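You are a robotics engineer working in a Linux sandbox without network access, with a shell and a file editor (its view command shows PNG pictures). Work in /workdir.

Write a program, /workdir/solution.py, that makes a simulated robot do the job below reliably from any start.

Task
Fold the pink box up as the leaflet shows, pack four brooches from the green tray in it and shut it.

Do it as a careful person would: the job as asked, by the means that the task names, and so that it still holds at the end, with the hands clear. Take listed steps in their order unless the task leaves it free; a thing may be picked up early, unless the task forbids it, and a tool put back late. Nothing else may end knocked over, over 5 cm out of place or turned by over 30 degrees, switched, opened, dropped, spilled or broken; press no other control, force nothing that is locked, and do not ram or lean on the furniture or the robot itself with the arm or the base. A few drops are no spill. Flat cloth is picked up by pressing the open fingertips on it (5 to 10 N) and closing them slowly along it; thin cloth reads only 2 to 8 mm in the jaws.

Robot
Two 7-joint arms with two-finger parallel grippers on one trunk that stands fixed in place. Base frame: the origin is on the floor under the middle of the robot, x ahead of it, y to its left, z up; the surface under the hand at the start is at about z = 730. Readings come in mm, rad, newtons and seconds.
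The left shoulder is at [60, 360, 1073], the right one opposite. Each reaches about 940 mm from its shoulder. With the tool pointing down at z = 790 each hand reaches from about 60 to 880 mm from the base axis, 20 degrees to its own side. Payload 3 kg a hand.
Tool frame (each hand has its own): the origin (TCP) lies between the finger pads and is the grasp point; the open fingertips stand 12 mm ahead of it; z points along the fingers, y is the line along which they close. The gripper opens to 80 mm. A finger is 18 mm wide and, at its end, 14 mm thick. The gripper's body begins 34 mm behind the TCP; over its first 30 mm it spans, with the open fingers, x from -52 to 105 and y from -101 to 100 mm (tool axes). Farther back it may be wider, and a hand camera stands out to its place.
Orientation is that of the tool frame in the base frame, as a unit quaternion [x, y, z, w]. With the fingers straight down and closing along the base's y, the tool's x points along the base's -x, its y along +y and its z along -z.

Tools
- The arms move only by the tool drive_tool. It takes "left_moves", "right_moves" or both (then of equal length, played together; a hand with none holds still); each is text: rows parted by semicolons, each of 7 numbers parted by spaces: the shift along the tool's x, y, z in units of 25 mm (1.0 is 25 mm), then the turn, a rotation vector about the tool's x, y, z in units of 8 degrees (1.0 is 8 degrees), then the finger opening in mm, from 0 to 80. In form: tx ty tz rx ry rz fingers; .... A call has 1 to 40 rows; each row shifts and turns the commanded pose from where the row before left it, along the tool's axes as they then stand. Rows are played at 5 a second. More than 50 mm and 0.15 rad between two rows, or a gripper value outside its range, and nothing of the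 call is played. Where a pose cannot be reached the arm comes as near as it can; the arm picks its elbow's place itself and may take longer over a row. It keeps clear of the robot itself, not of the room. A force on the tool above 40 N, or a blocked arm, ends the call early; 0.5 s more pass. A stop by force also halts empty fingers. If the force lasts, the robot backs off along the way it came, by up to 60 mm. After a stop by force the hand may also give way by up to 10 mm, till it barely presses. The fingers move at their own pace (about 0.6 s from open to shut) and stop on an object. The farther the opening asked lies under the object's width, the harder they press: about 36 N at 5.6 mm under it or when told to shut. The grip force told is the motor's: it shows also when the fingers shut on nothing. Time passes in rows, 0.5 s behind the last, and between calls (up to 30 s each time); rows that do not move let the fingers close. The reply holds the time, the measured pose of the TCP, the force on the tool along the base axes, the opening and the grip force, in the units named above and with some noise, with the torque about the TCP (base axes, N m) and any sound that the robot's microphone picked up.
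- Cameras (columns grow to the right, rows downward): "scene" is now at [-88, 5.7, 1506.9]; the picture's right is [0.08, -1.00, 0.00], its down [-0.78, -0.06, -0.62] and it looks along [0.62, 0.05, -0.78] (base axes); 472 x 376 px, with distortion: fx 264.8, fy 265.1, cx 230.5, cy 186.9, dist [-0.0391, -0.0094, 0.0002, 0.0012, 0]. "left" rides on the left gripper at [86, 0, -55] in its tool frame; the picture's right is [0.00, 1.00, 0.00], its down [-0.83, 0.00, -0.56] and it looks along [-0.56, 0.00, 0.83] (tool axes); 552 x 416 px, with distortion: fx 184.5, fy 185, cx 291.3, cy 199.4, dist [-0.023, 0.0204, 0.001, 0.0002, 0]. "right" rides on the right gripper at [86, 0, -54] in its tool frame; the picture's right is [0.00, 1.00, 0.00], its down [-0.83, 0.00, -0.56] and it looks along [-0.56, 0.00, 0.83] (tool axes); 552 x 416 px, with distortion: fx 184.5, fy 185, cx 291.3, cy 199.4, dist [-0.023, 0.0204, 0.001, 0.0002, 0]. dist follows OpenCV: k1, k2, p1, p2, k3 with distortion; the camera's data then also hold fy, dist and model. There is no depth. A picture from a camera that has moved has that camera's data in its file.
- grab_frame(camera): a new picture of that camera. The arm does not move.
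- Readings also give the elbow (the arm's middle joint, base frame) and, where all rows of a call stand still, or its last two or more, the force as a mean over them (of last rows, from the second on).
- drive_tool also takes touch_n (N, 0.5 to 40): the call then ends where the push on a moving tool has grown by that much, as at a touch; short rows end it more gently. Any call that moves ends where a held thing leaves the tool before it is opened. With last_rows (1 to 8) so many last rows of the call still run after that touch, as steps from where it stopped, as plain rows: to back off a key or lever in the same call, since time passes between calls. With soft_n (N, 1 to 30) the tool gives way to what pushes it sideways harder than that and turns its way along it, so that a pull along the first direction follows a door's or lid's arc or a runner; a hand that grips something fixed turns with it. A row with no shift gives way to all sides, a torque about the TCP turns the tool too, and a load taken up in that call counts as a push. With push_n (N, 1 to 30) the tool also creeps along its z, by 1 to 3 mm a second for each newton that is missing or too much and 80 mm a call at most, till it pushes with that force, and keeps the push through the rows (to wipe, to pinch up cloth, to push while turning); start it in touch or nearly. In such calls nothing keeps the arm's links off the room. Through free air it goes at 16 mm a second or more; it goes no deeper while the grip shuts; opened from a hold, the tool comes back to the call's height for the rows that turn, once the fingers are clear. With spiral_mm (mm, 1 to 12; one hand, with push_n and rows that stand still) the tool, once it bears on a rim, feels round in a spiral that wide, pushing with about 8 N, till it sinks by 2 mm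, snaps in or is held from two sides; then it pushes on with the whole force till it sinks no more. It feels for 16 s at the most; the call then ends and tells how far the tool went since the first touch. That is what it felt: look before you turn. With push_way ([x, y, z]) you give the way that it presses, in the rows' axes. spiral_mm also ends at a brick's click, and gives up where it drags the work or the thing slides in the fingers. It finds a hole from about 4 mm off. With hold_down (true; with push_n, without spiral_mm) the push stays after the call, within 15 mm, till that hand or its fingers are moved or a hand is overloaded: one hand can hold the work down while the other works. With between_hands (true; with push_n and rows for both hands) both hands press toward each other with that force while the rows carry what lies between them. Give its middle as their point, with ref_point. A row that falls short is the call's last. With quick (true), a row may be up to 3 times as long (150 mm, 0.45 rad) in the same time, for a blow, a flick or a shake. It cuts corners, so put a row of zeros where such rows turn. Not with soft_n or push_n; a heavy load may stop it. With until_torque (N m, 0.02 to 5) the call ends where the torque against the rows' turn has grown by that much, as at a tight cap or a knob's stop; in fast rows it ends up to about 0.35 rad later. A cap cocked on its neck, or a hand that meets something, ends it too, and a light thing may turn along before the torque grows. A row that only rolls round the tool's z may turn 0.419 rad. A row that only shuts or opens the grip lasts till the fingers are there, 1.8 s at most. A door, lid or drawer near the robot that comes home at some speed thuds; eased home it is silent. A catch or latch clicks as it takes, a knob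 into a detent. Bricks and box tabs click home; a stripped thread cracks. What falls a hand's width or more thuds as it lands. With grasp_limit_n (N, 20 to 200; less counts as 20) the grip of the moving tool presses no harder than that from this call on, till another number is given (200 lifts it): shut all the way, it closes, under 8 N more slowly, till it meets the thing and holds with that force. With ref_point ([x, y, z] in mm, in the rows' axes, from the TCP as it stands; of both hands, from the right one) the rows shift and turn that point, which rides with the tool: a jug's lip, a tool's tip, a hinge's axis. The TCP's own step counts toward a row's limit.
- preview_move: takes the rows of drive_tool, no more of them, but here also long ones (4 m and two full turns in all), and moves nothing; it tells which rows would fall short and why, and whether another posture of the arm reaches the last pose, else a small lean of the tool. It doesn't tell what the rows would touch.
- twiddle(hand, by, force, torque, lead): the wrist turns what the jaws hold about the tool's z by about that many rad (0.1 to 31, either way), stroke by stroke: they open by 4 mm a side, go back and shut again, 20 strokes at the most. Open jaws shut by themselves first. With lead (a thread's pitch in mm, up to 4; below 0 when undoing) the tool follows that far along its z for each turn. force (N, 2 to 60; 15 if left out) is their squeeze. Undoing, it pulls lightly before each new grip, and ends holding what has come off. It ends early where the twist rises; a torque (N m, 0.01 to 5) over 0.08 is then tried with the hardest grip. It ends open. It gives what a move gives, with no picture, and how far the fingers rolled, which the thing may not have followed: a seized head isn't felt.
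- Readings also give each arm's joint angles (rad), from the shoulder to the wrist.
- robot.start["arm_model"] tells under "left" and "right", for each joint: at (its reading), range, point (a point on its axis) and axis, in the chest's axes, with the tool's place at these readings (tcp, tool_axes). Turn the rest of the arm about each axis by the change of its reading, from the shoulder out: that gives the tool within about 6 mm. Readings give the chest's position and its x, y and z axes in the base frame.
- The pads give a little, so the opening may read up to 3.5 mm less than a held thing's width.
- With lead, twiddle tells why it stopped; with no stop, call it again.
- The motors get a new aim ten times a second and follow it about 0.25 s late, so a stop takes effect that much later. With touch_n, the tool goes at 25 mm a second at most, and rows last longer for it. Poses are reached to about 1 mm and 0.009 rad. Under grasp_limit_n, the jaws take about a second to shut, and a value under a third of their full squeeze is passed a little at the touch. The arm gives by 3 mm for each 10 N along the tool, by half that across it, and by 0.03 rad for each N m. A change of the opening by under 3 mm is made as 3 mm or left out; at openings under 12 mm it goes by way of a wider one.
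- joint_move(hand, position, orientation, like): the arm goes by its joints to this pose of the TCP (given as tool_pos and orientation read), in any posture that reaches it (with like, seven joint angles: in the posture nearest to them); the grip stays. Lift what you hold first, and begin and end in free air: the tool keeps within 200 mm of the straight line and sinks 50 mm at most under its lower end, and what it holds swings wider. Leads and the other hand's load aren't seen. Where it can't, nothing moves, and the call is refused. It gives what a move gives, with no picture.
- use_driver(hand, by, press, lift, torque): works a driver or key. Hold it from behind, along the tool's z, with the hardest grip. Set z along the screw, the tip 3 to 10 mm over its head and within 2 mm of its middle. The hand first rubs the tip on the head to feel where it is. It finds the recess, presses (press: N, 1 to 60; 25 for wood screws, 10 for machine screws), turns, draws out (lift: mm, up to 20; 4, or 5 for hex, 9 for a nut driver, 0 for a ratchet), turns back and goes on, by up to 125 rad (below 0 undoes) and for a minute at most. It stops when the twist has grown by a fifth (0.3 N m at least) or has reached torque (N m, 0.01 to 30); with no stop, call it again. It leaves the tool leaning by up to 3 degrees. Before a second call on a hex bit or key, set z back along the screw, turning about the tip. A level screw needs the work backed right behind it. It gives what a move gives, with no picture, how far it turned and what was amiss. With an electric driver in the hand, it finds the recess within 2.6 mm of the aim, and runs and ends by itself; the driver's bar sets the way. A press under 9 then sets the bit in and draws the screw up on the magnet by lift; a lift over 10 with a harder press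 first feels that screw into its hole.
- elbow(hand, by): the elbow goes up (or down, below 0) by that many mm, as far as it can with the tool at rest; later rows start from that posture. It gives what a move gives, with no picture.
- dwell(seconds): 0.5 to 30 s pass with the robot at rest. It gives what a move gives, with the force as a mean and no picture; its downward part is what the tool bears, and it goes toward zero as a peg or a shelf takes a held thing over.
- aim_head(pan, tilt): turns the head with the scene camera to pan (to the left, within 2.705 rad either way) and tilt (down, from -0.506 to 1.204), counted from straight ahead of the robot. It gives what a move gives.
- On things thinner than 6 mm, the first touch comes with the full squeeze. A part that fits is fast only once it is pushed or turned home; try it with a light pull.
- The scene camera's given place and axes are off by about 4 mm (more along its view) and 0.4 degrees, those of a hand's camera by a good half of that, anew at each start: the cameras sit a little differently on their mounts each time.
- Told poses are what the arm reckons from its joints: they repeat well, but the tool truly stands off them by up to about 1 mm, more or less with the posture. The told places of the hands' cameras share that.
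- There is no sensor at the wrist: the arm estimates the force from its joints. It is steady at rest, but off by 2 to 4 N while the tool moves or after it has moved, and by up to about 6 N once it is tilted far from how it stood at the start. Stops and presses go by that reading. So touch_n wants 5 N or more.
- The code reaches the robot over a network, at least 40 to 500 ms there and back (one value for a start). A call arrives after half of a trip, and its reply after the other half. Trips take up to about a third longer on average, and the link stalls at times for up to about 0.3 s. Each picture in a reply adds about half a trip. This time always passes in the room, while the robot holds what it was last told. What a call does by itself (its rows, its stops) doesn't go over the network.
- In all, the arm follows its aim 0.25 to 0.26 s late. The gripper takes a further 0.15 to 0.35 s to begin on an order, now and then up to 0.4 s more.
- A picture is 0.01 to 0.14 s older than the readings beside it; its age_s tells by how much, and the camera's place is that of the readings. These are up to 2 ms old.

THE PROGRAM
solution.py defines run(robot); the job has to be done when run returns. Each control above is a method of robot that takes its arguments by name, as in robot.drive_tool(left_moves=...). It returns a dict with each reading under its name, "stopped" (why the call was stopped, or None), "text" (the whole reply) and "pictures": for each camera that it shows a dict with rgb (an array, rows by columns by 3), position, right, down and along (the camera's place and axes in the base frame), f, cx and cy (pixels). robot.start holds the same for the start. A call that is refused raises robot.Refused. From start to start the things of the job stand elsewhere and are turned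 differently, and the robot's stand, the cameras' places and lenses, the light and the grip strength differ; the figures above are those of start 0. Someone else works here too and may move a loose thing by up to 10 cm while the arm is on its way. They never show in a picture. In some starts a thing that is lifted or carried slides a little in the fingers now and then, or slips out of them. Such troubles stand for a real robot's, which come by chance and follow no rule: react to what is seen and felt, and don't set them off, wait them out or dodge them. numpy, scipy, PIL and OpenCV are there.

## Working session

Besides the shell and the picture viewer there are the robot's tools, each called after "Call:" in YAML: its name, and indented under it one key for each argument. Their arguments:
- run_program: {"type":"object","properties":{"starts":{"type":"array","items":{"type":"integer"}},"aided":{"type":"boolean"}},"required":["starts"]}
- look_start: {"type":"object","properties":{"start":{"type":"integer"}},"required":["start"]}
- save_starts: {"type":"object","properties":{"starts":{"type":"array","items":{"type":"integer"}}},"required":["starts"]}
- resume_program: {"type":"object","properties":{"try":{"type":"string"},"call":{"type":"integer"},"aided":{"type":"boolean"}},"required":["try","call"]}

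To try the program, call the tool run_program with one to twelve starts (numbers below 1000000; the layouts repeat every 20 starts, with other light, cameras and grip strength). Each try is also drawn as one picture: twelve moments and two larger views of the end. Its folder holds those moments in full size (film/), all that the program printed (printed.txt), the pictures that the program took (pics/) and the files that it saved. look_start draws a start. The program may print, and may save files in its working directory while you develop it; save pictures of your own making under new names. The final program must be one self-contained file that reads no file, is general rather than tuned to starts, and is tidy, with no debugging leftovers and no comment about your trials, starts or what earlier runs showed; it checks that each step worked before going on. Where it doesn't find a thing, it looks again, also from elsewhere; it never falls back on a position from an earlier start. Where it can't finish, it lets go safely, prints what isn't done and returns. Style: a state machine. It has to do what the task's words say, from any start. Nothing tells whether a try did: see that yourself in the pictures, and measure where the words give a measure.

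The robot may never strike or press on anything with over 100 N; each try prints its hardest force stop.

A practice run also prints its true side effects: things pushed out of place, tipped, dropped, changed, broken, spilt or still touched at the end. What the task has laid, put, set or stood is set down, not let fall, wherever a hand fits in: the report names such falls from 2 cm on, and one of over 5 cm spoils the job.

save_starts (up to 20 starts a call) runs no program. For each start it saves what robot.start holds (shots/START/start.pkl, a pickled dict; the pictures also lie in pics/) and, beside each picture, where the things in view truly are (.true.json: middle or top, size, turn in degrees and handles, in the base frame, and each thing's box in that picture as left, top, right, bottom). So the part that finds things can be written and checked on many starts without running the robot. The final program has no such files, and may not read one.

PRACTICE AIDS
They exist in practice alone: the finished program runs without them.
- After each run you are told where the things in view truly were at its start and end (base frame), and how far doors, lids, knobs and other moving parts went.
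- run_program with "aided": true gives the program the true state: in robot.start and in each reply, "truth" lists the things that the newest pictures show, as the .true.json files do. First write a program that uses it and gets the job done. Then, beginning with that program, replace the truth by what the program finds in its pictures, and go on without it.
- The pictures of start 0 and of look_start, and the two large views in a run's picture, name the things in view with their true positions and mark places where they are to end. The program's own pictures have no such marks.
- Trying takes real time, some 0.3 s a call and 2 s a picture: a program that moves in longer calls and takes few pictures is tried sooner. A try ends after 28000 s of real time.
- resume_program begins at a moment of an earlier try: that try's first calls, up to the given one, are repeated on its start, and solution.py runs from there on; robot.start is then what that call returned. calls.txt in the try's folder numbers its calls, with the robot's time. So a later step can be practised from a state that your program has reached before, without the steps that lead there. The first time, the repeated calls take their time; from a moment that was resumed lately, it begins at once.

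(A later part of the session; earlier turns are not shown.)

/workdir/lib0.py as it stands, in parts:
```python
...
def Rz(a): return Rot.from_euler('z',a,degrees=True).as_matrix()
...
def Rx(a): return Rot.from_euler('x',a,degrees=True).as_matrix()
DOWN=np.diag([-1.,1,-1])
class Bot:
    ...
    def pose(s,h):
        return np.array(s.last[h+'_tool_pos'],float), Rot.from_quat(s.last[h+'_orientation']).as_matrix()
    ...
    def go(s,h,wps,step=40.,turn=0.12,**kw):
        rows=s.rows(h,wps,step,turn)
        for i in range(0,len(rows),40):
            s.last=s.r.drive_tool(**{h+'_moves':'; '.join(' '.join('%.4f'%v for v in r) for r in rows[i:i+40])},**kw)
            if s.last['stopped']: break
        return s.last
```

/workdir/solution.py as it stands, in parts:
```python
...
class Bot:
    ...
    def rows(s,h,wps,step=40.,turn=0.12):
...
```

Call:
run_program:
  starts: [0]
  aided: true

```text
start 0: the program ran to its end; ended at 15 s after 13 calls; force stops 0; side effects: none; picture: runs/002_start0/film.png
truly, at the start (base frame, mm): pink box middle [476.0, 255.0, 731.0], turned 5.0 degrees; brooch middle [493.0, -148.0, 746.0], turned 128.0 degrees; pink box inside top [476.0, 257.0, 733.0], turned 5.0 degrees; brooch middle [552.0, -103.0, 746.0], turned -152.0 degrees; brooch middle [539.0, -208.0, 746.0], turned 168.0 degrees; brooch middle [599.0, -162.0, 746.0], turned -112.0 degrees; pink box right side middle [582.0, 265.0, 731.0], turned to -0.0 degrees (shut 90.0, open 0.0); green tray middle [546.0, -155.0, 735.0], turned -52.0 degrees; pink box right front ear middle [591.0, 168.0, 731.0], turned to -0.0 degrees (shut 90.0, open 0.0); box leaflet middle [824.0, 328.0, 863.0], turned -75.0 degrees; pink box right back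 ear middle [573.0, 360.0, 731.0], turned to 0.0 degrees (shut 90.0, open 0.0); pink box front wall middle [485.0, 159.0, 731.0], turned to -0.0 degrees (shut 90.0, open 0.0); pink box wall top middle [487.0, 132.0, 731.0], turned to -0.0 degrees (shut 90.0, open 0.0); pink box inner wall middle [490.0, 104.0, 731.0], turned to -0.0 degrees (shut 90.0, open 0.0); pink box back wall middle [467.0, 351.0, 731.0], turned to -0.0 degrees (shut 90.0, open 0.0); pink t-shirt middle [876.0, -159.0, 762.0], its own corners (two of the hem, then the upper outer ends) [[955.0, -155.0, 731.0], [883.0, -163.0, 731.0], [827.0, -61.0, 731.0], [931.0, -236.0, 731.0]], the middle of its top edge [792.0, -137.0, 735.0], 21% lying open
truly, at the end (base frame, mm): pink box middle [476.0, 255.0, 731.0], turned 5.0 degrees; brooch middle [493.0, -148.0, 746.0], turned 128.0 degrees; pink box inside top [476.0, 257.0, 733.0], turned 5.0 degrees; brooch middle [552.0, -103.0, 746.0], turned -152.0 degrees; brooch middle [539.0, -208.0, 746.0], turned 168.0 degrees; brooch middle [599.0, -162.0, 746.0], turned -112.0 degrees; pink box lid middle [459.0, 442.0, 731.0], turned to 0.0 degrees (shut 90.0, open 0.0); pink box right lid wing middle [554.0, 453.0, 731.0], turned to 0.0 degrees (shut 90.0, open 0.0); green tray middle [546.0, -155.0, 735.0], turned -52.0 degrees; pink box lid flap middle [451.0, 528.0, 731.0], turned to 0.0 degrees (shut 90.0, open 0.0); pink box back wall middle [467.0, 351.0, 731.0], turned to -0.0 degrees (shut 90.0, open 0.0); pink box right back ear middle [573.0, 360.0, 731.0], turned to 0.0 degrees (shut 90.0, open 0.0); pink box left lid wing middle [364.0, 436.0, 731.0], turned to 0.0 degrees (shut 90.0, open 0.0); pink box left back ear middle [362.0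, 341.0, 731.0], turned to 0.0 degrees (shut 90.0, open 0.0); pink box right side middle [582.0, 265.0, 731.0], turned to -0.0 degrees (shut 90.0, open 0.0); pink box left side middle [370.0, 246.0, 731.0], turned to 0.0 degrees (shut 90.0, open 0.0)
truly, parts that move: pink box right side turns from 90 (shut) to 0 (open) degrees: -0 at the start, -0 to -0 on the way, -0 at the end; pink box right front ear turns from 90 (shut) to 0 (open) degrees: -0 at the start, -0 to -0 on the way, -0 at the end; pink box right back ear turns from 90 (shut) to 0 (open) degrees: 0 at the start, 0 to 0 on the way, 0 at the end; pink box front wall turns from 90 (shut) to 0 (open) degrees: -0 at the start, -0 to -0 on the way, -0 at the end; pink box wall top turns from 90 (shut) to 0 (open) degrees: -0 at the start, -0 to -0 on the way, -0 at the end; pink box inner wall turns from 90 (shut) to 0 (open) degrees: -0 at the start, -0 to -0 on the way, -0 at the end; pink box back wall turns from 90 (shut) to 0 (open) degrees: -0 at the start, -0 to -0 on the way, -0 at the end; pink box right lid wing turns from 90 (shut) to 0 (open) degrees: 0 at the start, 0 to 0 on the way, 0 at the end
, 'now': 0.0, 'shut_open': [90.0, 0.0]}]
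t: 9.6
left_tool_pos: [506.8, 154.9, 830.2]
left_orientation: [-0.001, 0.976, 0.002, -0.216]
left_contact_force: [1.4, 1.0, 0.3]
left_moment: [0.11, 0.1, -0.01]
left_opening: 80.0
left_grip_force: 0.1
left_joint angles: [-0.017, 0.473, 0.405, 2.11, -0.03, 1.005, 0.408]
left_elbow: [271.9, 330.9, 1319.9]
right_tool_pos: [627.2, -173.8, 1024.5]
right_orientation: [0.001, 1.0, 0.0, 0.0]
right_contact_force: [-0.2, -0.2, -0.5]
right_moment: [-0.02, -0.06, -0.12]
right_opening: 80.0
right_grip_force: 0.1
right_joint angles: [0.222, 0.19, 0.101, 1.946, -0.023, 1.007, 0.333]
right_elbow: [194.9, -321.2, 1367.9]
left joints allow a turn about the tool's z of: [4.712, -1.745]
chest position: [-0.0, 0.1, 1073.2]
chest axes: [[1.0, 0.0, 0.0002], [0.0, 1.0, -0.0001], [-0.0002, 0.0001, 1.0]]
head pan, tilt: [0.075, 0.902]
t: 12.4
left_tool_pos: [505.2, 454.9, 828.4]
left_orientation: [0.001, 0.976, -0.002, -0.216]
left_contact_force: [2.7, -1.5, 1.8]
left_moment: [0.19, 0.13, 0.07]
left_opening: 80.0
left_grip_force: 0.0
left_joint angles: [-0.377, 0.377, 0.188, 2.222, -0.171, 0.99, -0.061]
left_elbow: [244.0, 415.9, 1337.0]
right_tool_pos: [627.4, -174.1, 1024.3]
right_orientation: [0.001, 1.0, 0.0, 0.0]
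right_contact_force: [0.8, -0.7, -0.5]
right_moment: [0.09, -0.03, -0.1]
right_opening: 80.0
right_grip_force: 0.1
right_joint angles: [0.222, 0.19, 0.101, 1.946, -0.021, 1.005, 0.333]
right_elbow: [194.9, -321.2, 1367.9]
left joints allow a turn about the tool's z of: [4.189, -2.269]
chest position: [0.2, -0.1, 1073.2]
chest axes: [[1.0, 0.0, 0.0], [0.0, 1.0, 0.0001], [0.0, -0.0001, 1.0]]
head pan, tilt: [0.075, 0.902]
t: 14.7
left_tool_pos: [505.3, 454.4, 828.7]
left_orientation: [0.001, 0.976, -0.001, -0.216]
left_contact_force: [2.4, -1.0, 1.8]
left_moment: [0.2, 0.09, 0.06]
left_opening: 80.0
left_grip_force: 0.1
left_joint angles: [-0.375, 0.375, 0.188, 2.224, -0.175, 0.988, -0.058]
left_elbow: [244.0, 415.9, 1337.0]
right_tool_pos: [559.2, -149.8, 850.2]
right_orientation: [0.001, 1.0, 0.0, 0.0]
right_contact_force: [1.5, -0.8, 0.3]
right_moment: [-0.1, 0.11, -0.27]
right_opening: 80.0
right_grip_force: 0.1
right_joint angles: [0.283, 0.346, 0.112, 2.251, -0.073, 0.548, 0.452]
right_elbow: [234.0, -300.1, 1342.1]
right joints allow a turn about the tool's z of: [2.269, -4.712]
chest position: [-0.0, -0.1, 1073.2]
chest axes: [[1.0, 0.0, 0.0002], [0.0, 1.0, 0.0001], [-0.0002, -0.0001, 1.0]]
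head pan, tilt: [0.075, 0.902]
```

```bash
cd /workdir; ls -R runs | head -80; cat runs/002_start0/calls.txt; grep -n "dict_keys" runs/002_start0/printed.txt | cut -c1-1500; grep "pink box lid" runs/002_start0/printed.txt | sed 's/}, {/\n/g' | grep "pink box"
```

```text
runs:
002_start0

runs/002_start0:
calls.txt
film
film.png
pics
printed.txt
solution.py

runs/002_start0/film:
00_0s.png
01_0s.png
02_7s.png
03_7s.png
04_7s.png
05_7s.png
06_12s.png
07_12s.png
08_12s.png
09_12s.png
10_15s.png
11_15s.png

runs/002_start0/pics:
000_left.json
000_left.png
000_right.json
000_right.png
000_scene.json
000_scene.png
003_left.json
003_left.png
005_left.json
005_left.png
008_left.json
008_left.png
010_left.json
010_left.png
013_left.json
013_left.png
015_right.json
015_right.png
1 1.3 s drive_tool
2 2.6 s drive_tool
3 2.9 s grab_frame
4 4.5 s drive_tool
5 4.7 s grab_frame
6 7.4 s drive_tool
7 7.7 s grab_frame
8 9.6 s drive_tool
9 9.9 s grab_frame
10 12.4 s drive_tool
11 12.7 s grab_frame
12 14.7 s drive_tool
13 15.0 s grab_frame
22:head pan, tilt: [0.075, 0.902] dict_keys(['stopped', 'text', 't', 'left_tool_pos', 'left_orientation', 'left_contact_force', 'left_moment', 'left_opening', 'left_grip_force', 'left_joint angles', 'left_elbow', 'right_tool_pos', 'right_orientation', 'right_contact_force', 'right_moment', 'right_opening', 'right_grip_force', 'right_joint angles', 'right_elbow', "left joints allow a turn about the tool's z of", 'chest position', 'chest axes', 'head pan, tilt', 'truth', 'pictures']) dict_keys([])
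[{'name': 'pink box', 'centre': [476.0, 255.0, 731.0], 'size': [163.0, 143.0, 3.0], 'yaw': 5.0, 'tilt': 0, 'foot_top_z': [730.0, 733.0]
'name': 'pink box inside', 'top': [476.0, 257.0, 733.0], 'size': [136.0, 106.0], 'yaw': 5.0
'name': 'pink box right side', 'centre': [582.0, 265.0, 731.0], 'moves': 'turns', 'axis': [0.09, -1.0, 0.0], 'pivot': [557.0, 263.0, 731.0], 'now': -0.0, 'shut_open': [90.0, 0.0]
'name': 'pink box right back ear', 'centre': [573.0, 360.0, 731.0], 'handles': [[567.0, 381.0, 731.0]], 'moves': 'turns', 'axis': [1.0, 0.09, 0.0], 'pivot': [576.0, 333.0, 731.0], 'now': 0.0, 'shut_open': [90.0, 0.0]
'name': 'pink box back wall', 'centre': [467.0, 351.0, 731.0], 'moves': 'turns', 'axis': [1.0, 0.09, 0.0], 'pivot': [470.0, 327.0, 731.0], 'now': -0.0, 'shut_open': [90.0, 0.0]
'name': 'pink box front wall', 'centre': [485.0, 159.0, 731.0], 'moves': 'turns', 'axis': [-1.0, -0.09, 0.0], 'pivot': [483.0, 184.0, 731.0], 'now': -0.0, 'shut_open': [90.0, 0.0]
'name': 'pink box right front ear', 'centre': [591.0, 168.0, 731.0], 'handles': [[588.0, 145.0, 731.0]], 'moves': 'turns', 'axis': [-1.0, -0.09, 0.0], 'pivot': [589.0, 197.0, 731.0], 'now': -0.0, 'shut_open': [90.0, 0.0]
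'name': 'pink box right lid wing', 'centre': [554.0, 453.0, 731.0], 'handles': [[567.0, 466.0, 731.0]], 'moves': 'turns', 'axis': [0.09, -1.0, 0.0], 'pivot': [536.0, 449.0, 731.0], 'now': 0.0, 'shut_open': [90.0, 0.0]
'name': 'pink box lid', 'centre': [459.0, 442.0, 731.0], 'moves': 'turns', 'axis': [1.0, 0.09, 0.0], 'pivot': [465.0, 375.0, 731.0], 'now': 0.0, 'shut_open': [90.0, 0.0]
'name': 'pink box left side', 'centre': [370.0, 246.0, 731.0], 'moves': 'turns', 'axis': [-0.09, 1.0, 0.0], 'pivot': [395.0, 248.0, 731.0], 'now': 0.0, 'shut_open': [90.0, 0.0]
'name': 'pink box wall top', 'centre': [487.0, 132.0, 731.0], 'moves': 'turns', 'axis': [-1.0, -0.09, 0.0], 'pivot': [487.0, 135.0, 731.0], 'now': -0.0, 'shut_open': [90.0, 0.0]
'name': 'pink box left back ear', 'centre': [362.0, 341.0, 731.0], 'handles': [[370.0, 363.0, 731.0]], 'moves': 'turns', 'axis': [1.0, 0.09, 0.0], 'pivot': [364.0, 313.0, 731.0], 'now': 0.0, 'shut_open': [90.0, 0.0]}]
```

```bash
cd /workdir; python3 -c "
import cv2
for n in ['003','005']:
    im=cv2.imread('runs/002_start0/pics/%s_left.png'%n)[::-1,::-1]
    cv2.imwrite('w/l%s.png'%n,cv2.resize(im,None,fx=3,fy=3,interpolation=cv2.INTER_CUBIC))
"
```

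```text
(no output)
```

View /workdir/w/l003.png

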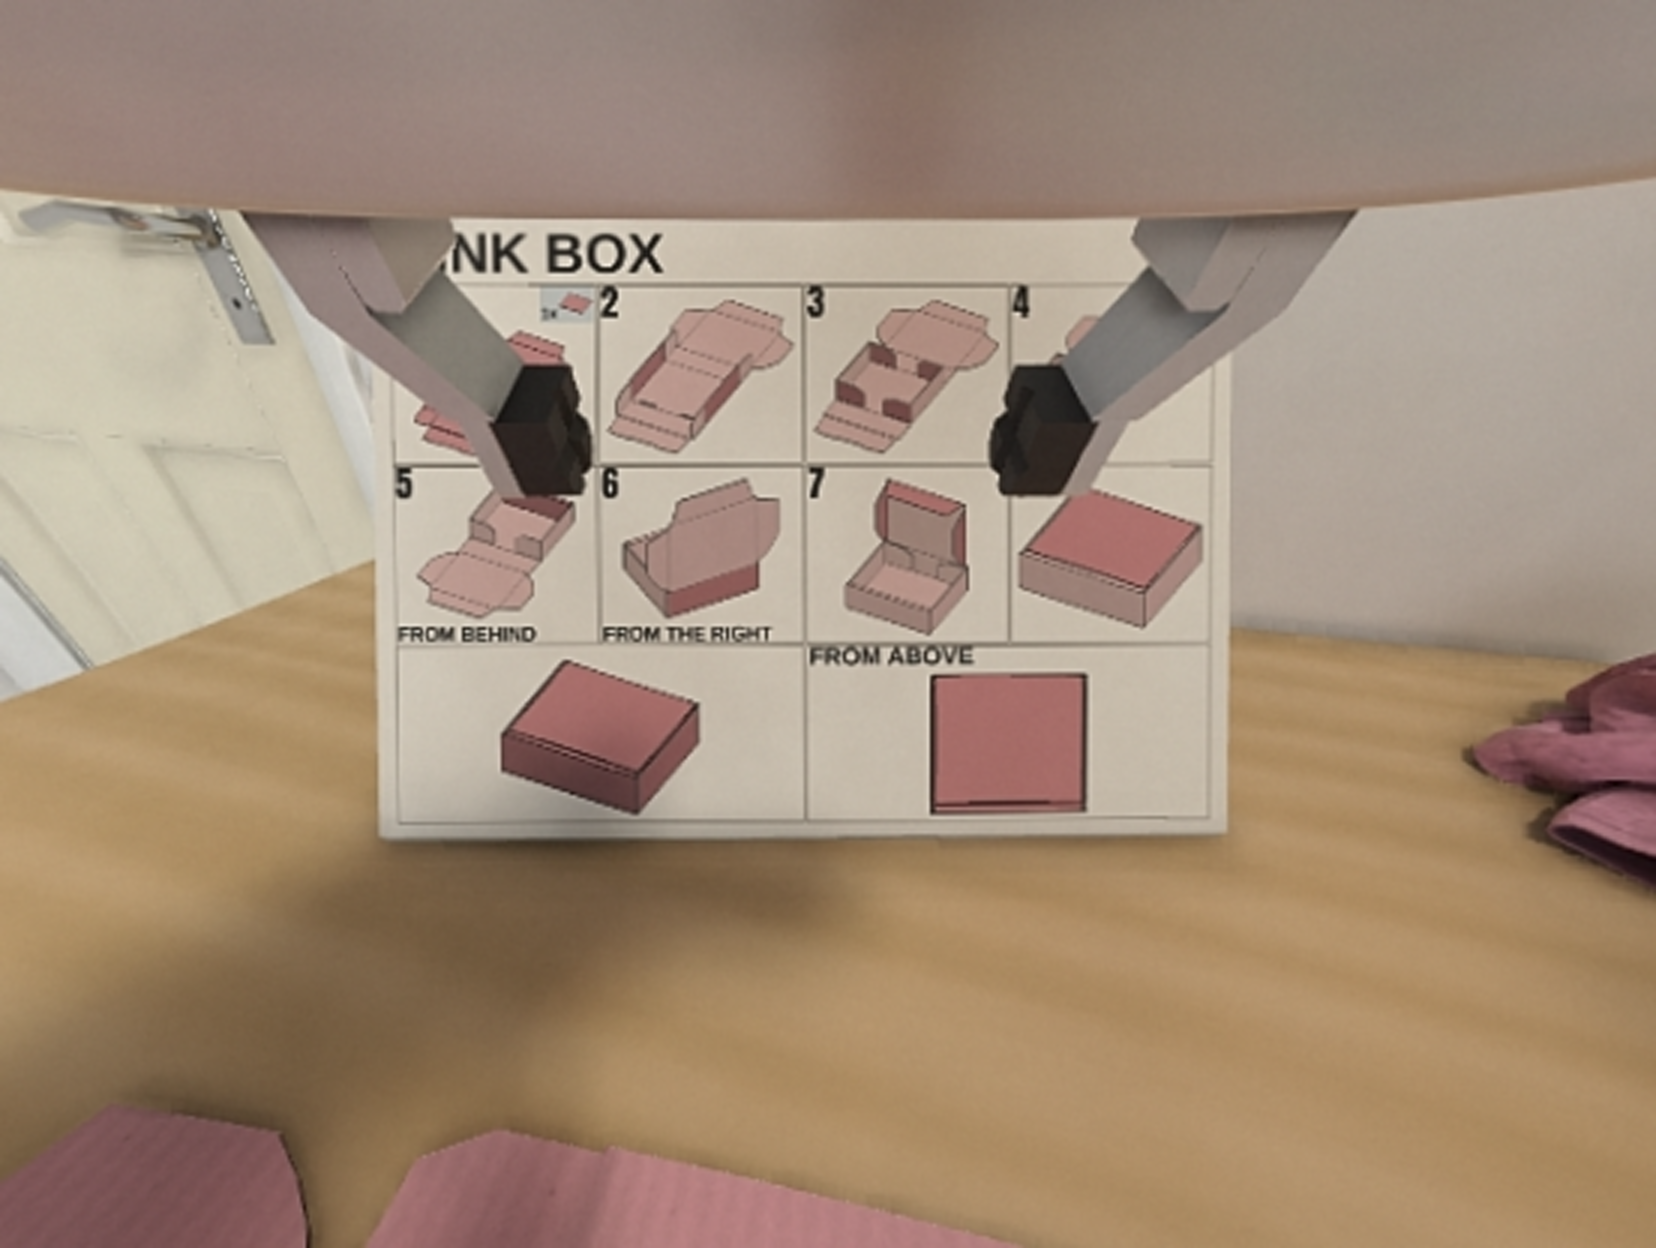

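View /workdir/runs/002_start0/film.png

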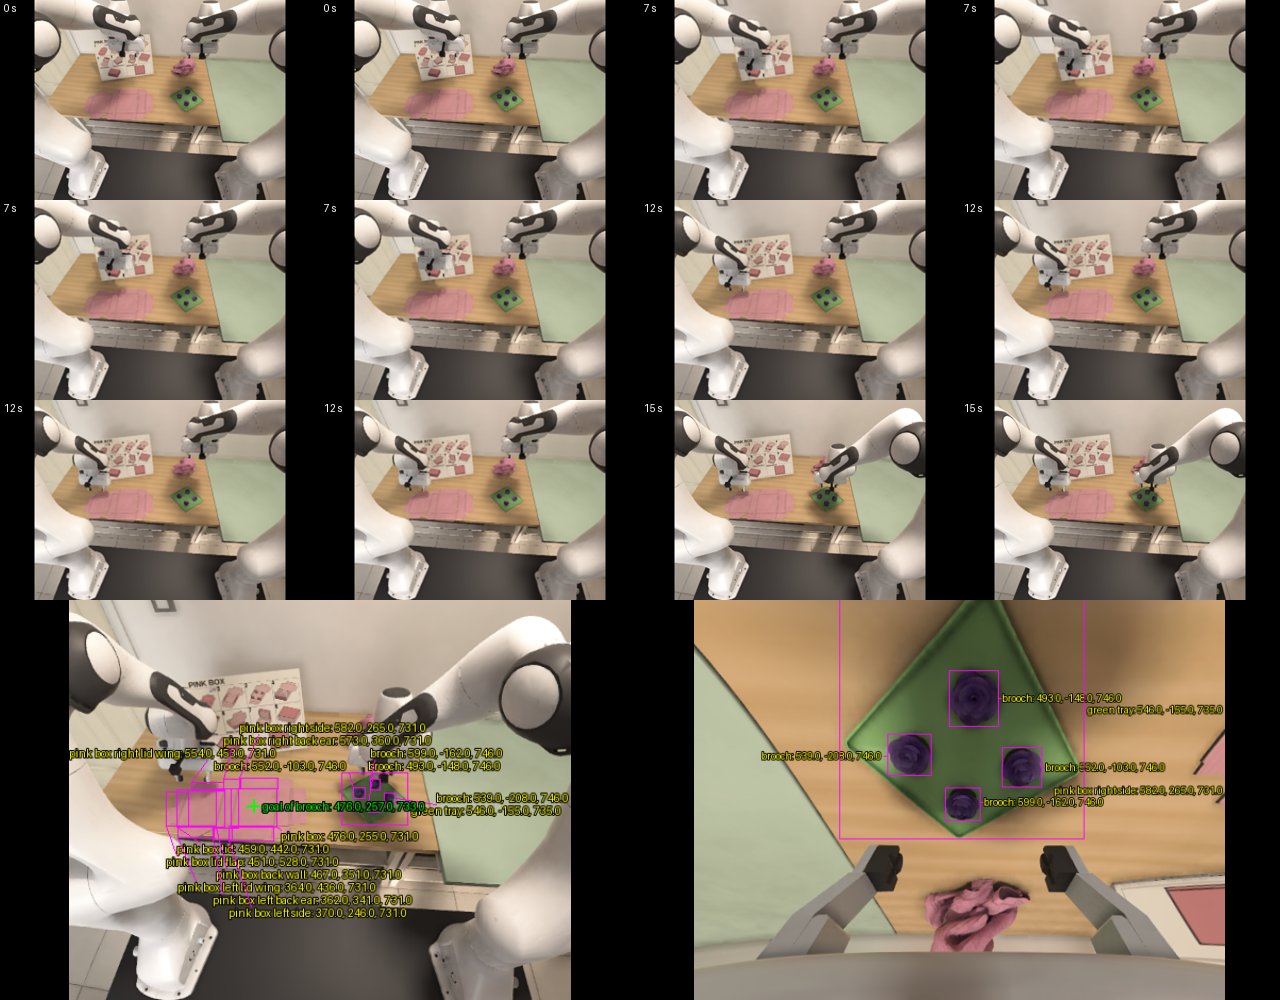

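View /workdir/w/l005.png

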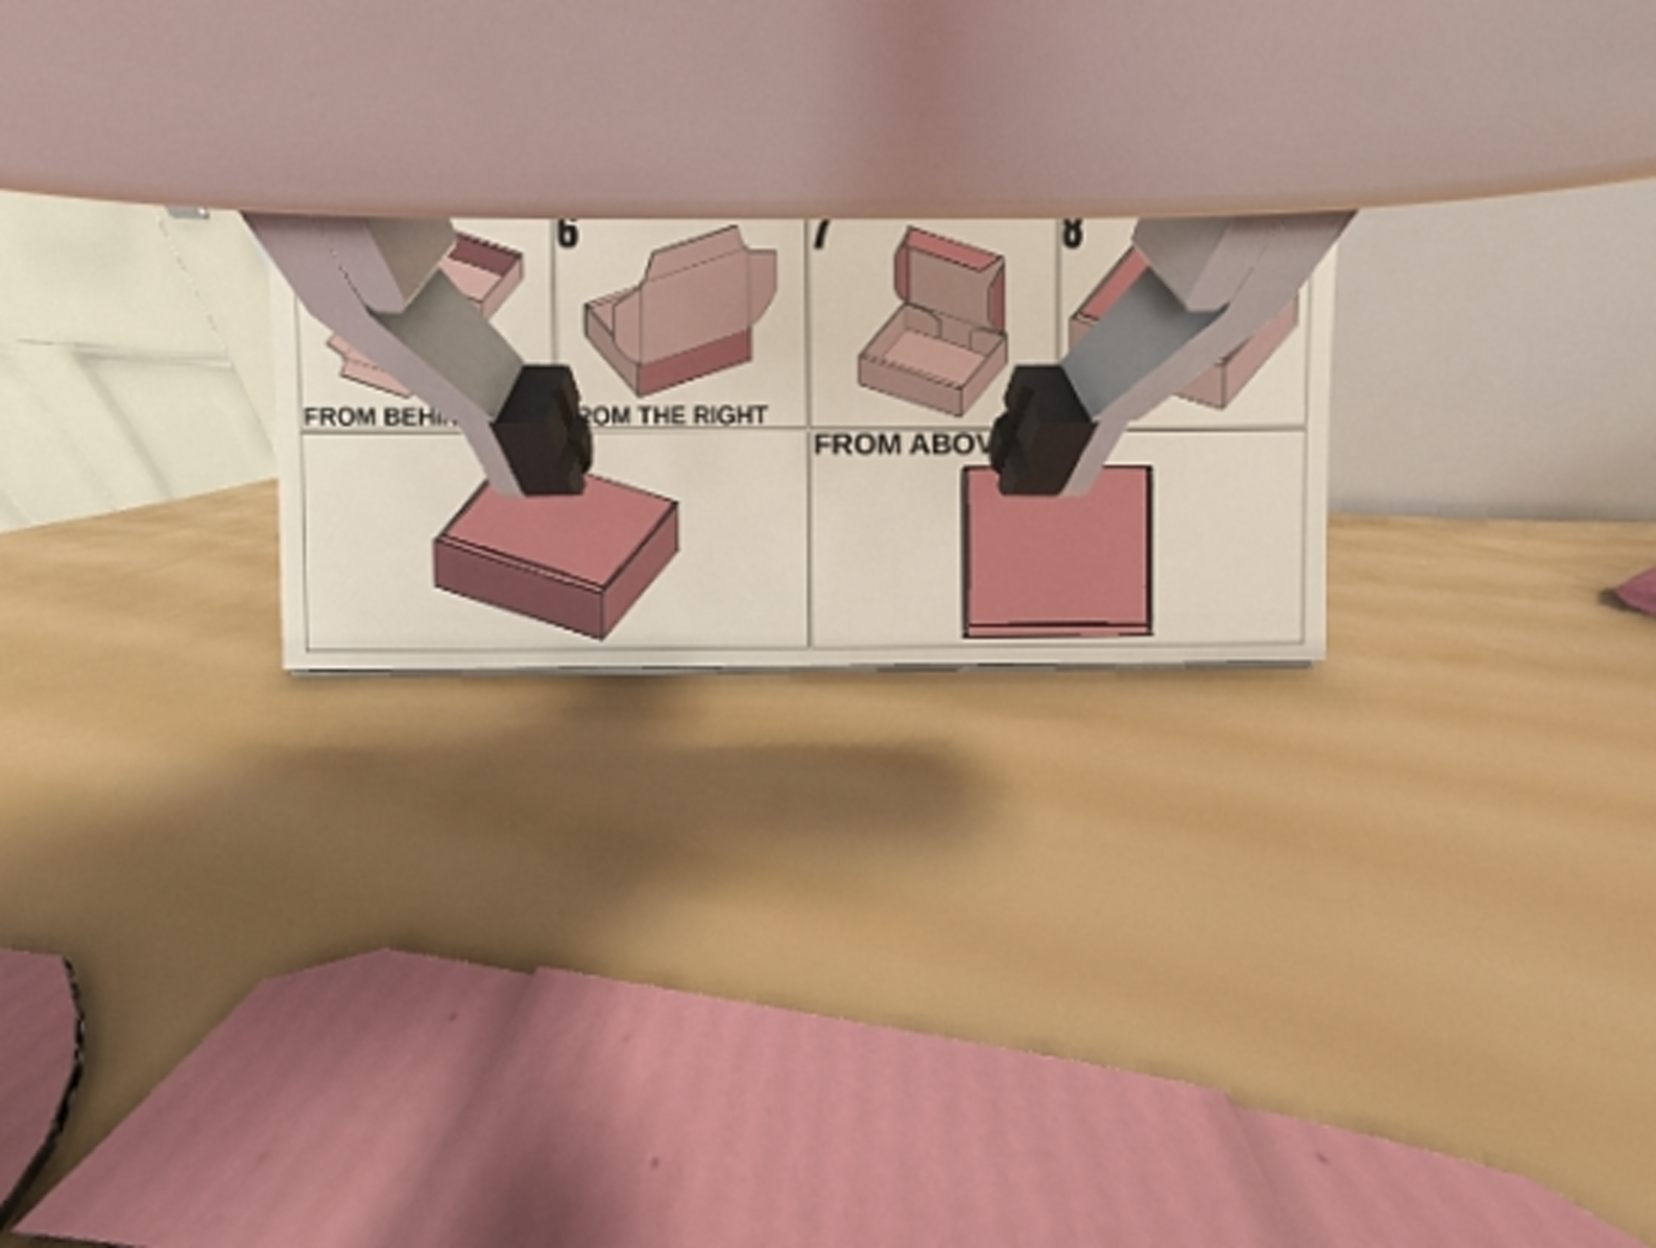

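```bash
cd /workdir; cat > tools.py <<'EOF'
import numpy as np, cv2, json
def load(p):
    c=json.load(open(p+'.json')); 
    for k in ('position','right','down','along','dist'): c[k]=np.array(c[k],float)
    c['rgb']=cv2.imread(p+'.png')[:,:,::-1].copy(); return c
def project(c,P):
    d=np.asarray(P,float)-c['position']
    z=d@c['along']; x=d@c['right']/z; y=d@c['down']/z
    k1,k2,p1,p2,k3=c['dist']; r2=x*x+y*y
    g=1+k1*r2+k2*r2*r2+k3*r2**3
    u=x*g+2*p1*x*y+p2*(r2+2*x*x); v=y*g+p1*(r2+2*y*y)+2*p2*x*y
    return np.stack([c['f']*u+c['cx'],c['fy']*v+c['cy']],-1)
def ortho(c,cen,yaw,xr,yr,z,s):
    a=np.radians(yaw); X,Y=np.meshgrid(np.arange(xr[0],xr[1],1/s),np.arange(yr[1],yr[0],-1/s))
    P=np.stack([cen[0]+X*np.cos(a)-Y*np.sin(a),cen[1]+X*np.sin(a)+Y*np.cos(a),np.full_like(X,z)],-1)
    uv=project(c,P).astype(np.float32)
    return cv2.remap(c['rgb'],uv[...,0],uv[...,1],cv2.INTER_CUBIC)
EOF
python3 -c "
from tools import *
a=ortho(load('runs/002_start0/pics/010_left'),(476,255),5,(-150,150),(-200,130),733,3)
b=ortho(load('runs/002_start0/pics/013_left'),(476,255),5,(-150,150),(0,330),733,3)
def grid(im,x0,y1):
    for x in range(-150,151,50):
        cv2.putText(im,str(x),(int((x-x0)*3),12),0,0.45,(0,0,255),1); cv2.line(im,(int((x-x0)*3),0),(int((x-x0)*3),25),(0,0,255))
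    for y in range(-200,331,10):
        cv2.line(im,(0,int((y1-y)*3)),(8,int((y1-y)*3)),(0,0,255))
        if y%50==0: cv2.putText(im,str(y),(10,int((y1-y)*3)+4),0,0.45,(0,0,255),1)
    return im
cv2.imwrite('w/o.png',np.hstack([grid(a,-150,130),grid(b,-150,330)])[:,:,::-1])
"
```

```text
(no output)
```

View /workdir/w/o.png

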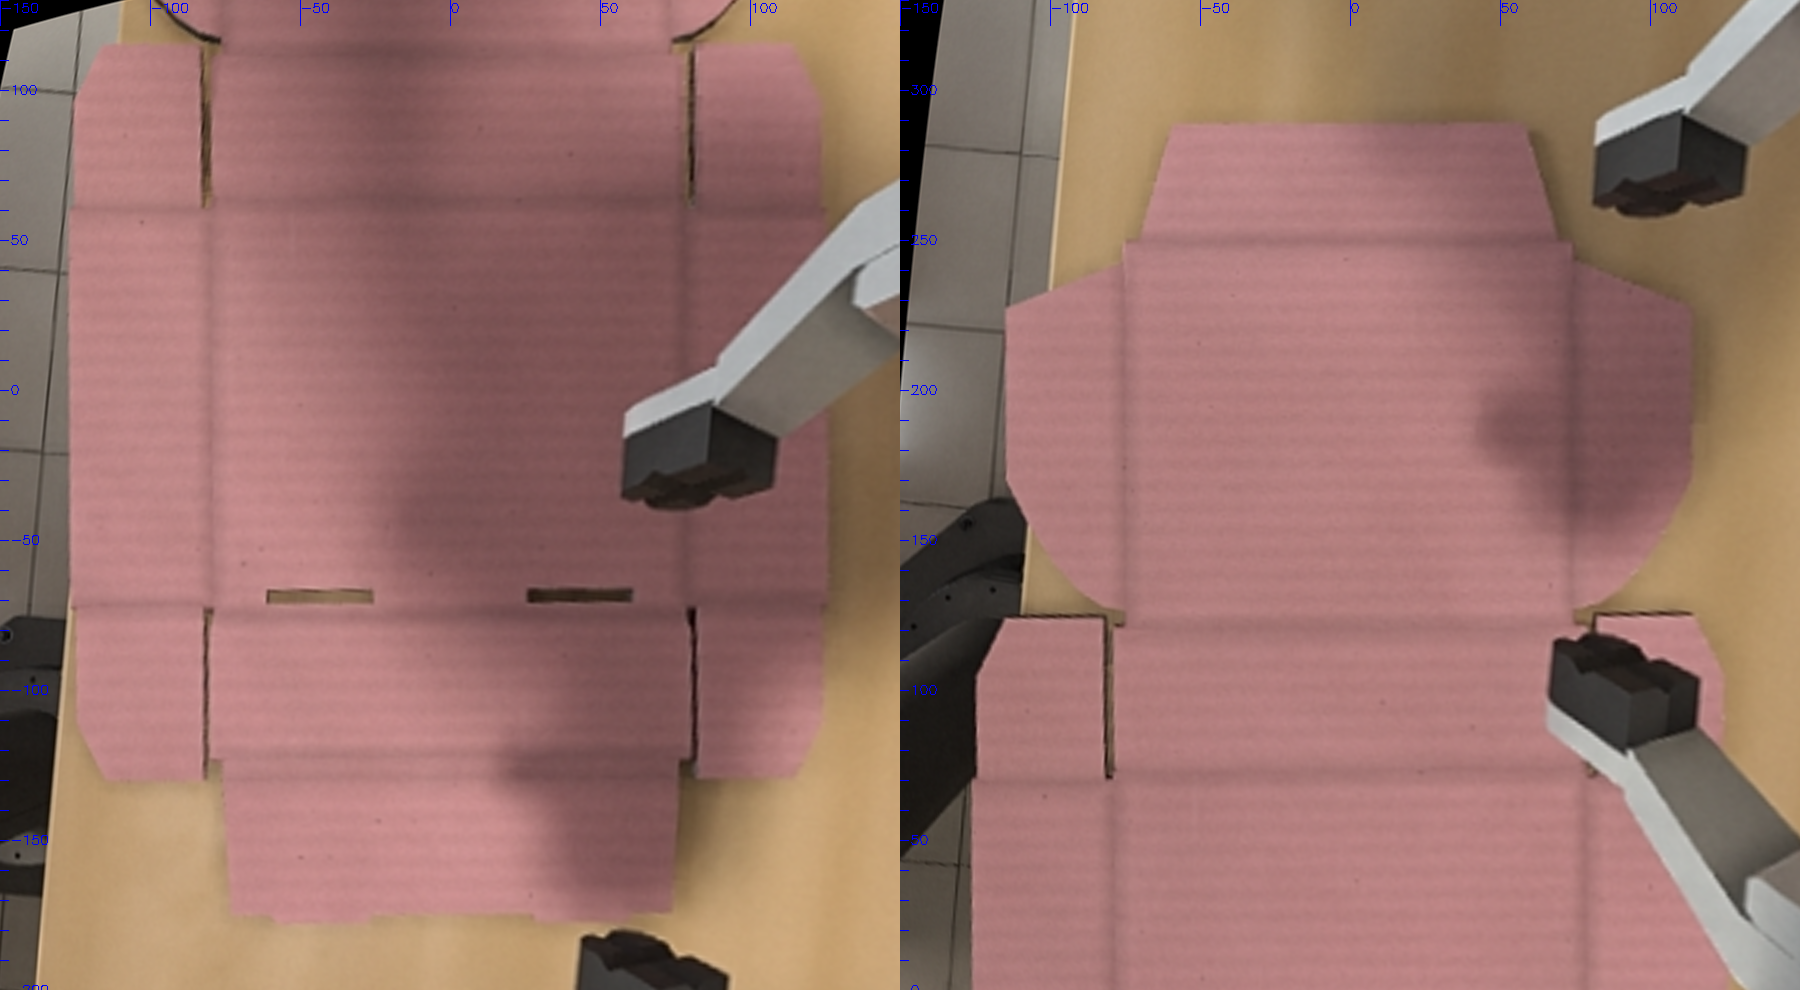

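```bash
cd /workdir; cp lib0.py solution.py; cat >> solution.py <<'EOF'
def run(robot):
    b=Bot(robot)
    b.go('left',[((500,330,1030),DOWN,80)])
    # right camera looks along +y
    RR=Rx(56)@Rz(90)@DOWN
    b.go('right',[((500,-100,930),RR,80)]); print(b.pose('right'))
    for yaw,o in ((0,80),(0,0),(90,0),(90,80),(-90,0)):
        r=b.go('left',[((500,110,930),Rz(yaw)@DOWN,o)]); 
        robot.dwell(seconds=0.6)
        r=robot.grab_frame(camera='right'); print(r['text'])
EOF
```

```text
(no output)
```

Call:
run_program:
  starts: [0]

```text
start 0: the program ran to its end; ended at 30 s after 17 calls; force stops 0; side effects: none; picture: runs/003_start0/film.png
truly, at the start (base frame, mm): pink box middle [476.0, 255.0, 731.0], turned 5.0 degrees; brooch middle [493.0, -148.0, 746.0], turned 128.0 degrees; pink box inside top [476.0, 257.0, 733.0], turned 5.0 degrees; brooch middle [552.0, -103.0, 746.0], turned -152.0 degrees; brooch middle [539.0, -208.0, 746.0], turned 168.0 degrees; brooch middle [599.0, -162.0, 746.0], turned -112.0 degrees; pink box right side middle [582.0, 265.0, 731.0], turned to -0.0 degrees (shut 90.0, open 0.0); green tray middle [546.0, -155.0, 735.0], turned -52.0 degrees; pink box right front ear middle [591.0, 168.0, 731.0], turned to -0.0 degrees (shut 90.0, open 0.0); box leaflet middle [824.0, 328.0, 863.0], turned -75.0 degrees; pink box right back ear middle [573.0, 360.0, 731.0], turned to 0.0 degrees (shut 90.0, open 0.0); pink box front wall middle [485.0, 159.0, 731.0], turned to -0.0 degrees (shut 90.0, open 0.0); pink box wall top middle [487.0, 132.0, 731.0], turned to -0.0 degrees (shut 90.0, open 0.0); pink box inner wall middle [490.0, 104.0, 731.0], turned to -0.0 degrees (shut 90.0, open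 0.0); pink box back wall middle [467.0, 351.0, 731.0], turned to -0.0 degrees (shut 90.0, open 0.0); pink t-shirt middle [876.0, -159.0, 762.0], its own corners (two of the hem, then the upper outer ends) [[955.0, -155.0, 731.0], [883.0, -163.0, 731.0], [827.0, -61.0, 731.0], [931.0, -236.0, 731.0]], the middle of its top edge [792.0, -137.0, 735.0], 21% lying open
truly, at the end (base frame, mm): pink box middle [476.0, 255.0, 731.0], turned 5.0 degrees; brooch middle [493.0, -148.0, 746.0], turned 128.0 degrees; pink box inside top [476.0, 257.0, 733.0], turned 5.0 degrees; brooch middle [552.0, -103.0, 746.0], turned -152.0 degrees; brooch middle [539.0, -208.0, 746.0], turned 168.0 degrees; brooch middle [599.0, -162.0, 746.0], turned -112.0 degrees; pink box inner wall middle [490.0, 104.0, 731.0], turned to -0.0 degrees (shut 90.0, open 0.0); pink box wall top middle [487.0, 132.0, 731.0], turned to -0.0 degrees (shut 90.0, open 0.0); pink box front wall middle [485.0, 159.0, 731.0], turned to -0.0 degrees (shut 90.0, open 0.0); green tray middle [546.0, -155.0, 735.0], turned -52.0 degrees; pink box right front ear middle [591.0, 168.0, 731.0], turned to -0.0 degrees (shut 90.0, open 0.0); pink box left front ear middle [379.0, 149.0, 731.0], turned to -0.0 degrees (shut 90.0, open 0.0); pink box right side middle [582.0, 265.0, 731.0], turned to -0.0 degrees (shut 90.0, open 0.0); pink box left side middle [370.0, 246.0, 731.0], turned to 0.0 degrees (shut 90.0, open 0.0); pink box back wall middle [467.0, 351.0, 731.0], turned to -0.0 degrees (shut 90.0, open 0.0); pink box right back ear middle [573.0, 360.0, 731.0], turned to 0.0 degrees (shut 90.0, open 0.0)
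truly, parts that move: pink box right side turns from 90 (shut) to 0 (open) degrees: -0 at the start, -0 to -0 on the way, -0 at the end; pink box right front ear turns from 90 (shut) to 0 (open) degrees: -0 at the start, -0 to -0 on the way, -0 at the end; pink box right back ear turns from 90 (shut) to 0 (open) degrees: 0 at the start, 0 to 0 on the way, 0 at the end; pink box front wall turns from 90 (shut) to 0 (open) degrees: -0 at the start, -0 to -0 on the way, -0 at the end; pink box wall top turns from 90 (shut) to 0 (open) degrees: -0 at the start, -0 to -0 on the way, -0 at the end; pink box inner wall turns from 90 (shut) to 0 (open) degrees: -0 at the start, -0 to -0 on the way, -0 at the end; pink box back wall turns from 90 (shut) to 0 (open) degrees: -0 at the start, -0 to -0 on the way, -0 at the end; pink box lid turns from 90 (shut) to 0 (open) degrees: 0 at the start, 0 to 0 on the way, 0 at the end
(array([ 500. , -100.5,  930.4]), array([[-0.00249467, -0.999996  ,  0.00133129],
       [-0.55667585,  0.00249467,  0.83072605],
       [-0.83072605,  0.00133129, -0.55667985]]))
taken
taken
taken
taken
taken
```

```bash
cd /workdir; ls runs/003_start0/pics; cat > w/hand.py <<'EOF'
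import sys; sys.path.insert(0,'/workdir')
from tools import *
import glob
fs=sorted(glob.glob('runs/003_start0/pics/*_right.png'))[1:]
ims=[]
for f in [fs[0],fs[1],fs[2],fs[4]]:
    c=load(f[:-4]); s=2.6
    X,Z=np.meshgrid(np.arange(-150,150,1/s),np.arange(170,-30,-1/s))
    P=np.stack([500+X,110+0*X,930+Z],-1)
    uv=project(c,P).astype(np.float32)
    im=cv2.remap(c['rgb'],uv[...,0],uv[...,1],cv2.INTER_CUBIC)
    for x in range(-140,150,20):
        cv2.line(im,(int((x+150)*s),im.shape[0]-8),(int((x+150)*s),im.shape[0]),(0,0,255)); cv2.putText(im,str(x),(int((x+150)*s)-10,im.shape[0]-10),0,0.35,(0,0,255))
    for z in range(-20,170,20):
        cv2.line(im,(0,int((170-z)*s)),(8,int((170-z)*s)),(0,0,255)); cv2.putText(im,str(z),(10,int((170-z)*s)+4),0,0.35,(0,0,255))
    ims.append(im)
cv2.imwrite('w/o.png',np.vstack([np.hstack(ims[:2]),np.hstack(ims[2:])])[:,:,::-1])
EOF
python3 w/hand.py
```

```text
000_left.json
000_left.png
000_right.json
000_right.png
000_scene.json
000_scene.png
006_right.json
006_right.png
010_right.json
010_right.png
014_right.json
014_right.png
017_right.json
017_right.png
021_right.json
021_right.png
```

View /workdir/w/o.png

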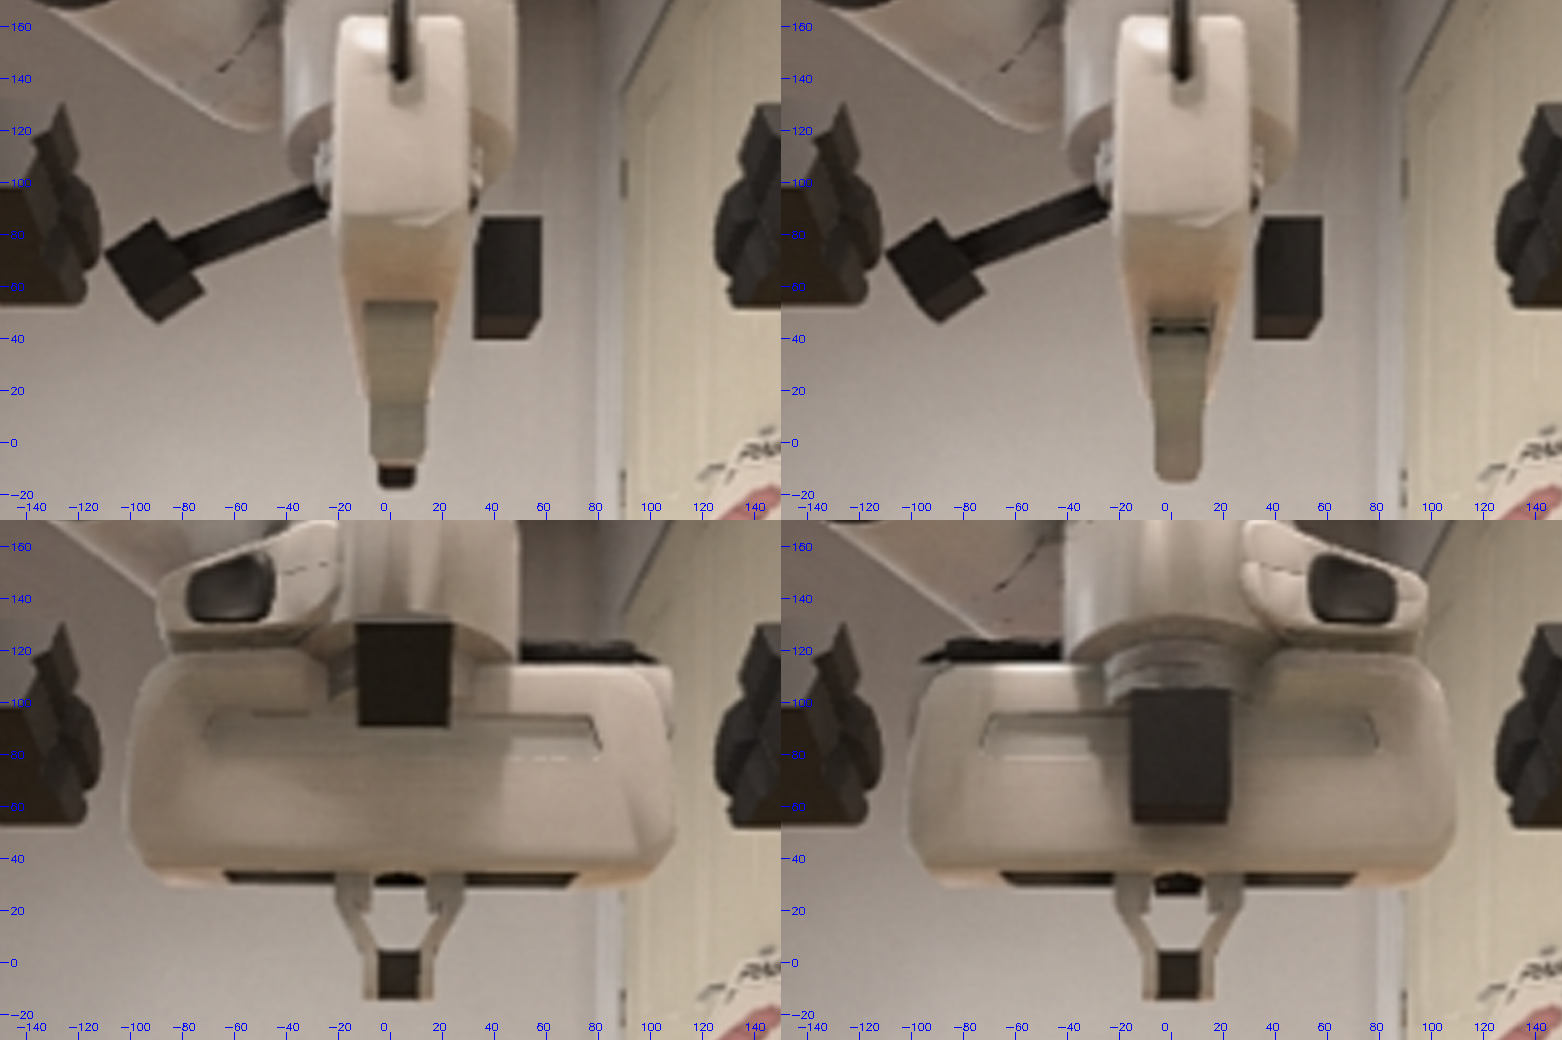

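```bash
cd /workdir; cat > lib1.py <<'EOF'
import numpy as np, cv2, pickle
from scipy.spatial.transform import Rotation as Rot
def Rz(a): return Rot.from_euler('z',a,degrees=True).as_matrix()
def Ry(a): return Rot.from_euler('y',a,degrees=True).as_matrix()
def Rx(a): return Rot.from_euler('x',a,degrees=True).as_matrix()
DOWN=np.diag([-1.,1,-1])
V=lambda *a: np.array(a,float)
np.set_printoptions(precision=1,suppress=True,linewidth=200)
class Bot:
    def __init__(s,robot):
        s.r=robot; s.last=robot.start; s.cmd={}; s.open={}
        for h in ('left','right'): s.sync(h); s.open[h]=min(80,max(0,robot.start[h+'_opening']))
    def pose(s,h):
        return np.array(s.last[h+'_tool_pos'],float), Rot.from_quat(s.last[h+'_orientation']).as_matrix()
    def sync(s,h): s.cmd[h]=s.pose(h)
    def force(s,h): return np.array(s.last[h+'_contact_force'])
    def dense(s,h,wps,step,turn):
        p,R=s.cmd[h]; out=[]
        for (q,Q,o) in wps:
            q=np.array(q,float)
            rv=Rot.from_matrix(R.T@Q).as_rotvec()
            n=max(1,int(np.ceil(max(np.linalg.norm(q-p)/step,np.linalg.norm(rv)/turn)-1e-6)))
            for i in range(1,n+1):
                out.append((p+(q-p)*i/n,R@Rot.from_rotvec(rv*i/n).as_matrix(),o))
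            p,R=q,Q
        return out
    def go(s,left=None,right=None,step=45.,turn=0.14,**kw):
        paths={h:s.dense(h,w,step,turn) for h,w in (('left',left),('right',right)) if w}
        n=max(len(p) for p in paths.values())
        for p in paths.values(): p+= [p[-1]]*(n-len(p))
        for i in range(0,n,40):
            args={}
            for h,path in paths.items():
                p,R=s.cmd[h]; rows=[]
                for q,Q,o in path[i:i+40]:
                    rows.append(list(R.T@(q-p)/25)+list(np.degrees(Rot.from_matrix(R.T@Q).as_rotvec())/8)+[o]); p,R=q,Q
                s.cmd[h]=(p,R); s.open[h]=o
                args[h+'_moves']='; '.join(' '.join('%.5f'%v for v in r) for r in rows)
            s.last=s.r.drive_tool(**args,**kw)
            if s.last['stopped']:
                print('STOPPED',s.last['stopped'])
                for h in paths: s.sync(h)
                break
        for l in s.last['text'].split('\n'):
            if not l.startswith(('t:','left_','right_','chest','head','left joints','right joints')): print('  >>',l)
        return s.last
    def truth(s):
        return {x['name'].replace('pink box ',''):x for x in s.last['truth']}
    def angles(s):
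        return ' '.join('%s=%d'%(''.join(w[0] for w in k.split()) if ' ' in k else k,x['now']) for k,x in s.truth().items() if 'now' in x)
class Frame:
    def __init__(s,c,yaw): s.c=V(c[0],c[1],730); s.yaw=yaw; s.R=Rz(yaw)
    def P(s,*p): return s.c+s.R@V(*p)
    def inv(s,p): return s.R.T@(np.array(p,float)-s.c)
    def tip(s,p,R,off=(0,0,12),o=0):
        """pose that puts tool point off at box point p, R in the box frame"""
        Q=s.R@R
        return (s.P(*p)-Q@V(*off),Q,o)
def frame(b):
    x=b.truth()['pink box']; return Frame(x['centre'],x['yaw'])
def show(b,F,tag=''):
    s=tag+' t=%.0f '%b.last['t']
    for h in ('left','right'):
        p,R=b.pose(h); s+='%s tip%s err%s F%s | '%(h[0],F.inv(p+R@V(0,0,12)),F.R.T@(p-b.cmd[h][0]),F.R.T@b.force(h))
    x=b.truth().get('pink box')
    print(s,b.angles(), (F.inv(x['centre']),x['yaw'],x['tilt']) if x else '')
EOF
cp lib1.py solution.py; cat >> solution.py <<'EOF'
def run(robot):
    b=Bot(robot); F=frame(b)
    RL=Rx(-12)@DOWN
    RR=Rx(10)@Rz(90)@DOWN
    b.go(left=[F.tip((0,55,200),RL),F.tip((0,55,12),RL)],right=[F.tip((-150,-150,200),RR)]); show(b,F)
    for z in (5,4,3,2,1,0,-1):
        b.go(left=[F.tip((0,55,z),RL,(0,14,12))]); show(b,F,'z%d'%z)
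    b.go(left=[F.tip((0,55,-1),RL,(0,14,12))]*3); show(b,F,'same')
    b.go(left=[F.tip((0,55,-1),RL,(0,14,12))]*3); show(b,F,'same')
    RR=Ry(-15)@Rz(90)@DOWN
    # near side (u=-130): the tool's y points to -u
    b.go(right=[F.tip((-150,-60,100),RR),F.tip((-140,-60,10),RR,(0,-14,12))]); show(b,F)
    for z in (6,5,4,3,2):
        b.go(right=[F.tip((-140,-60,z),RR,(0,-14,12))]); show(b,F,'z%d'%z)
    robot.grab_frame(camera='scene');robot.grab_frame(camera='left');robot.grab_frame(camera='right')
EOF
```

```text
(no output)
```

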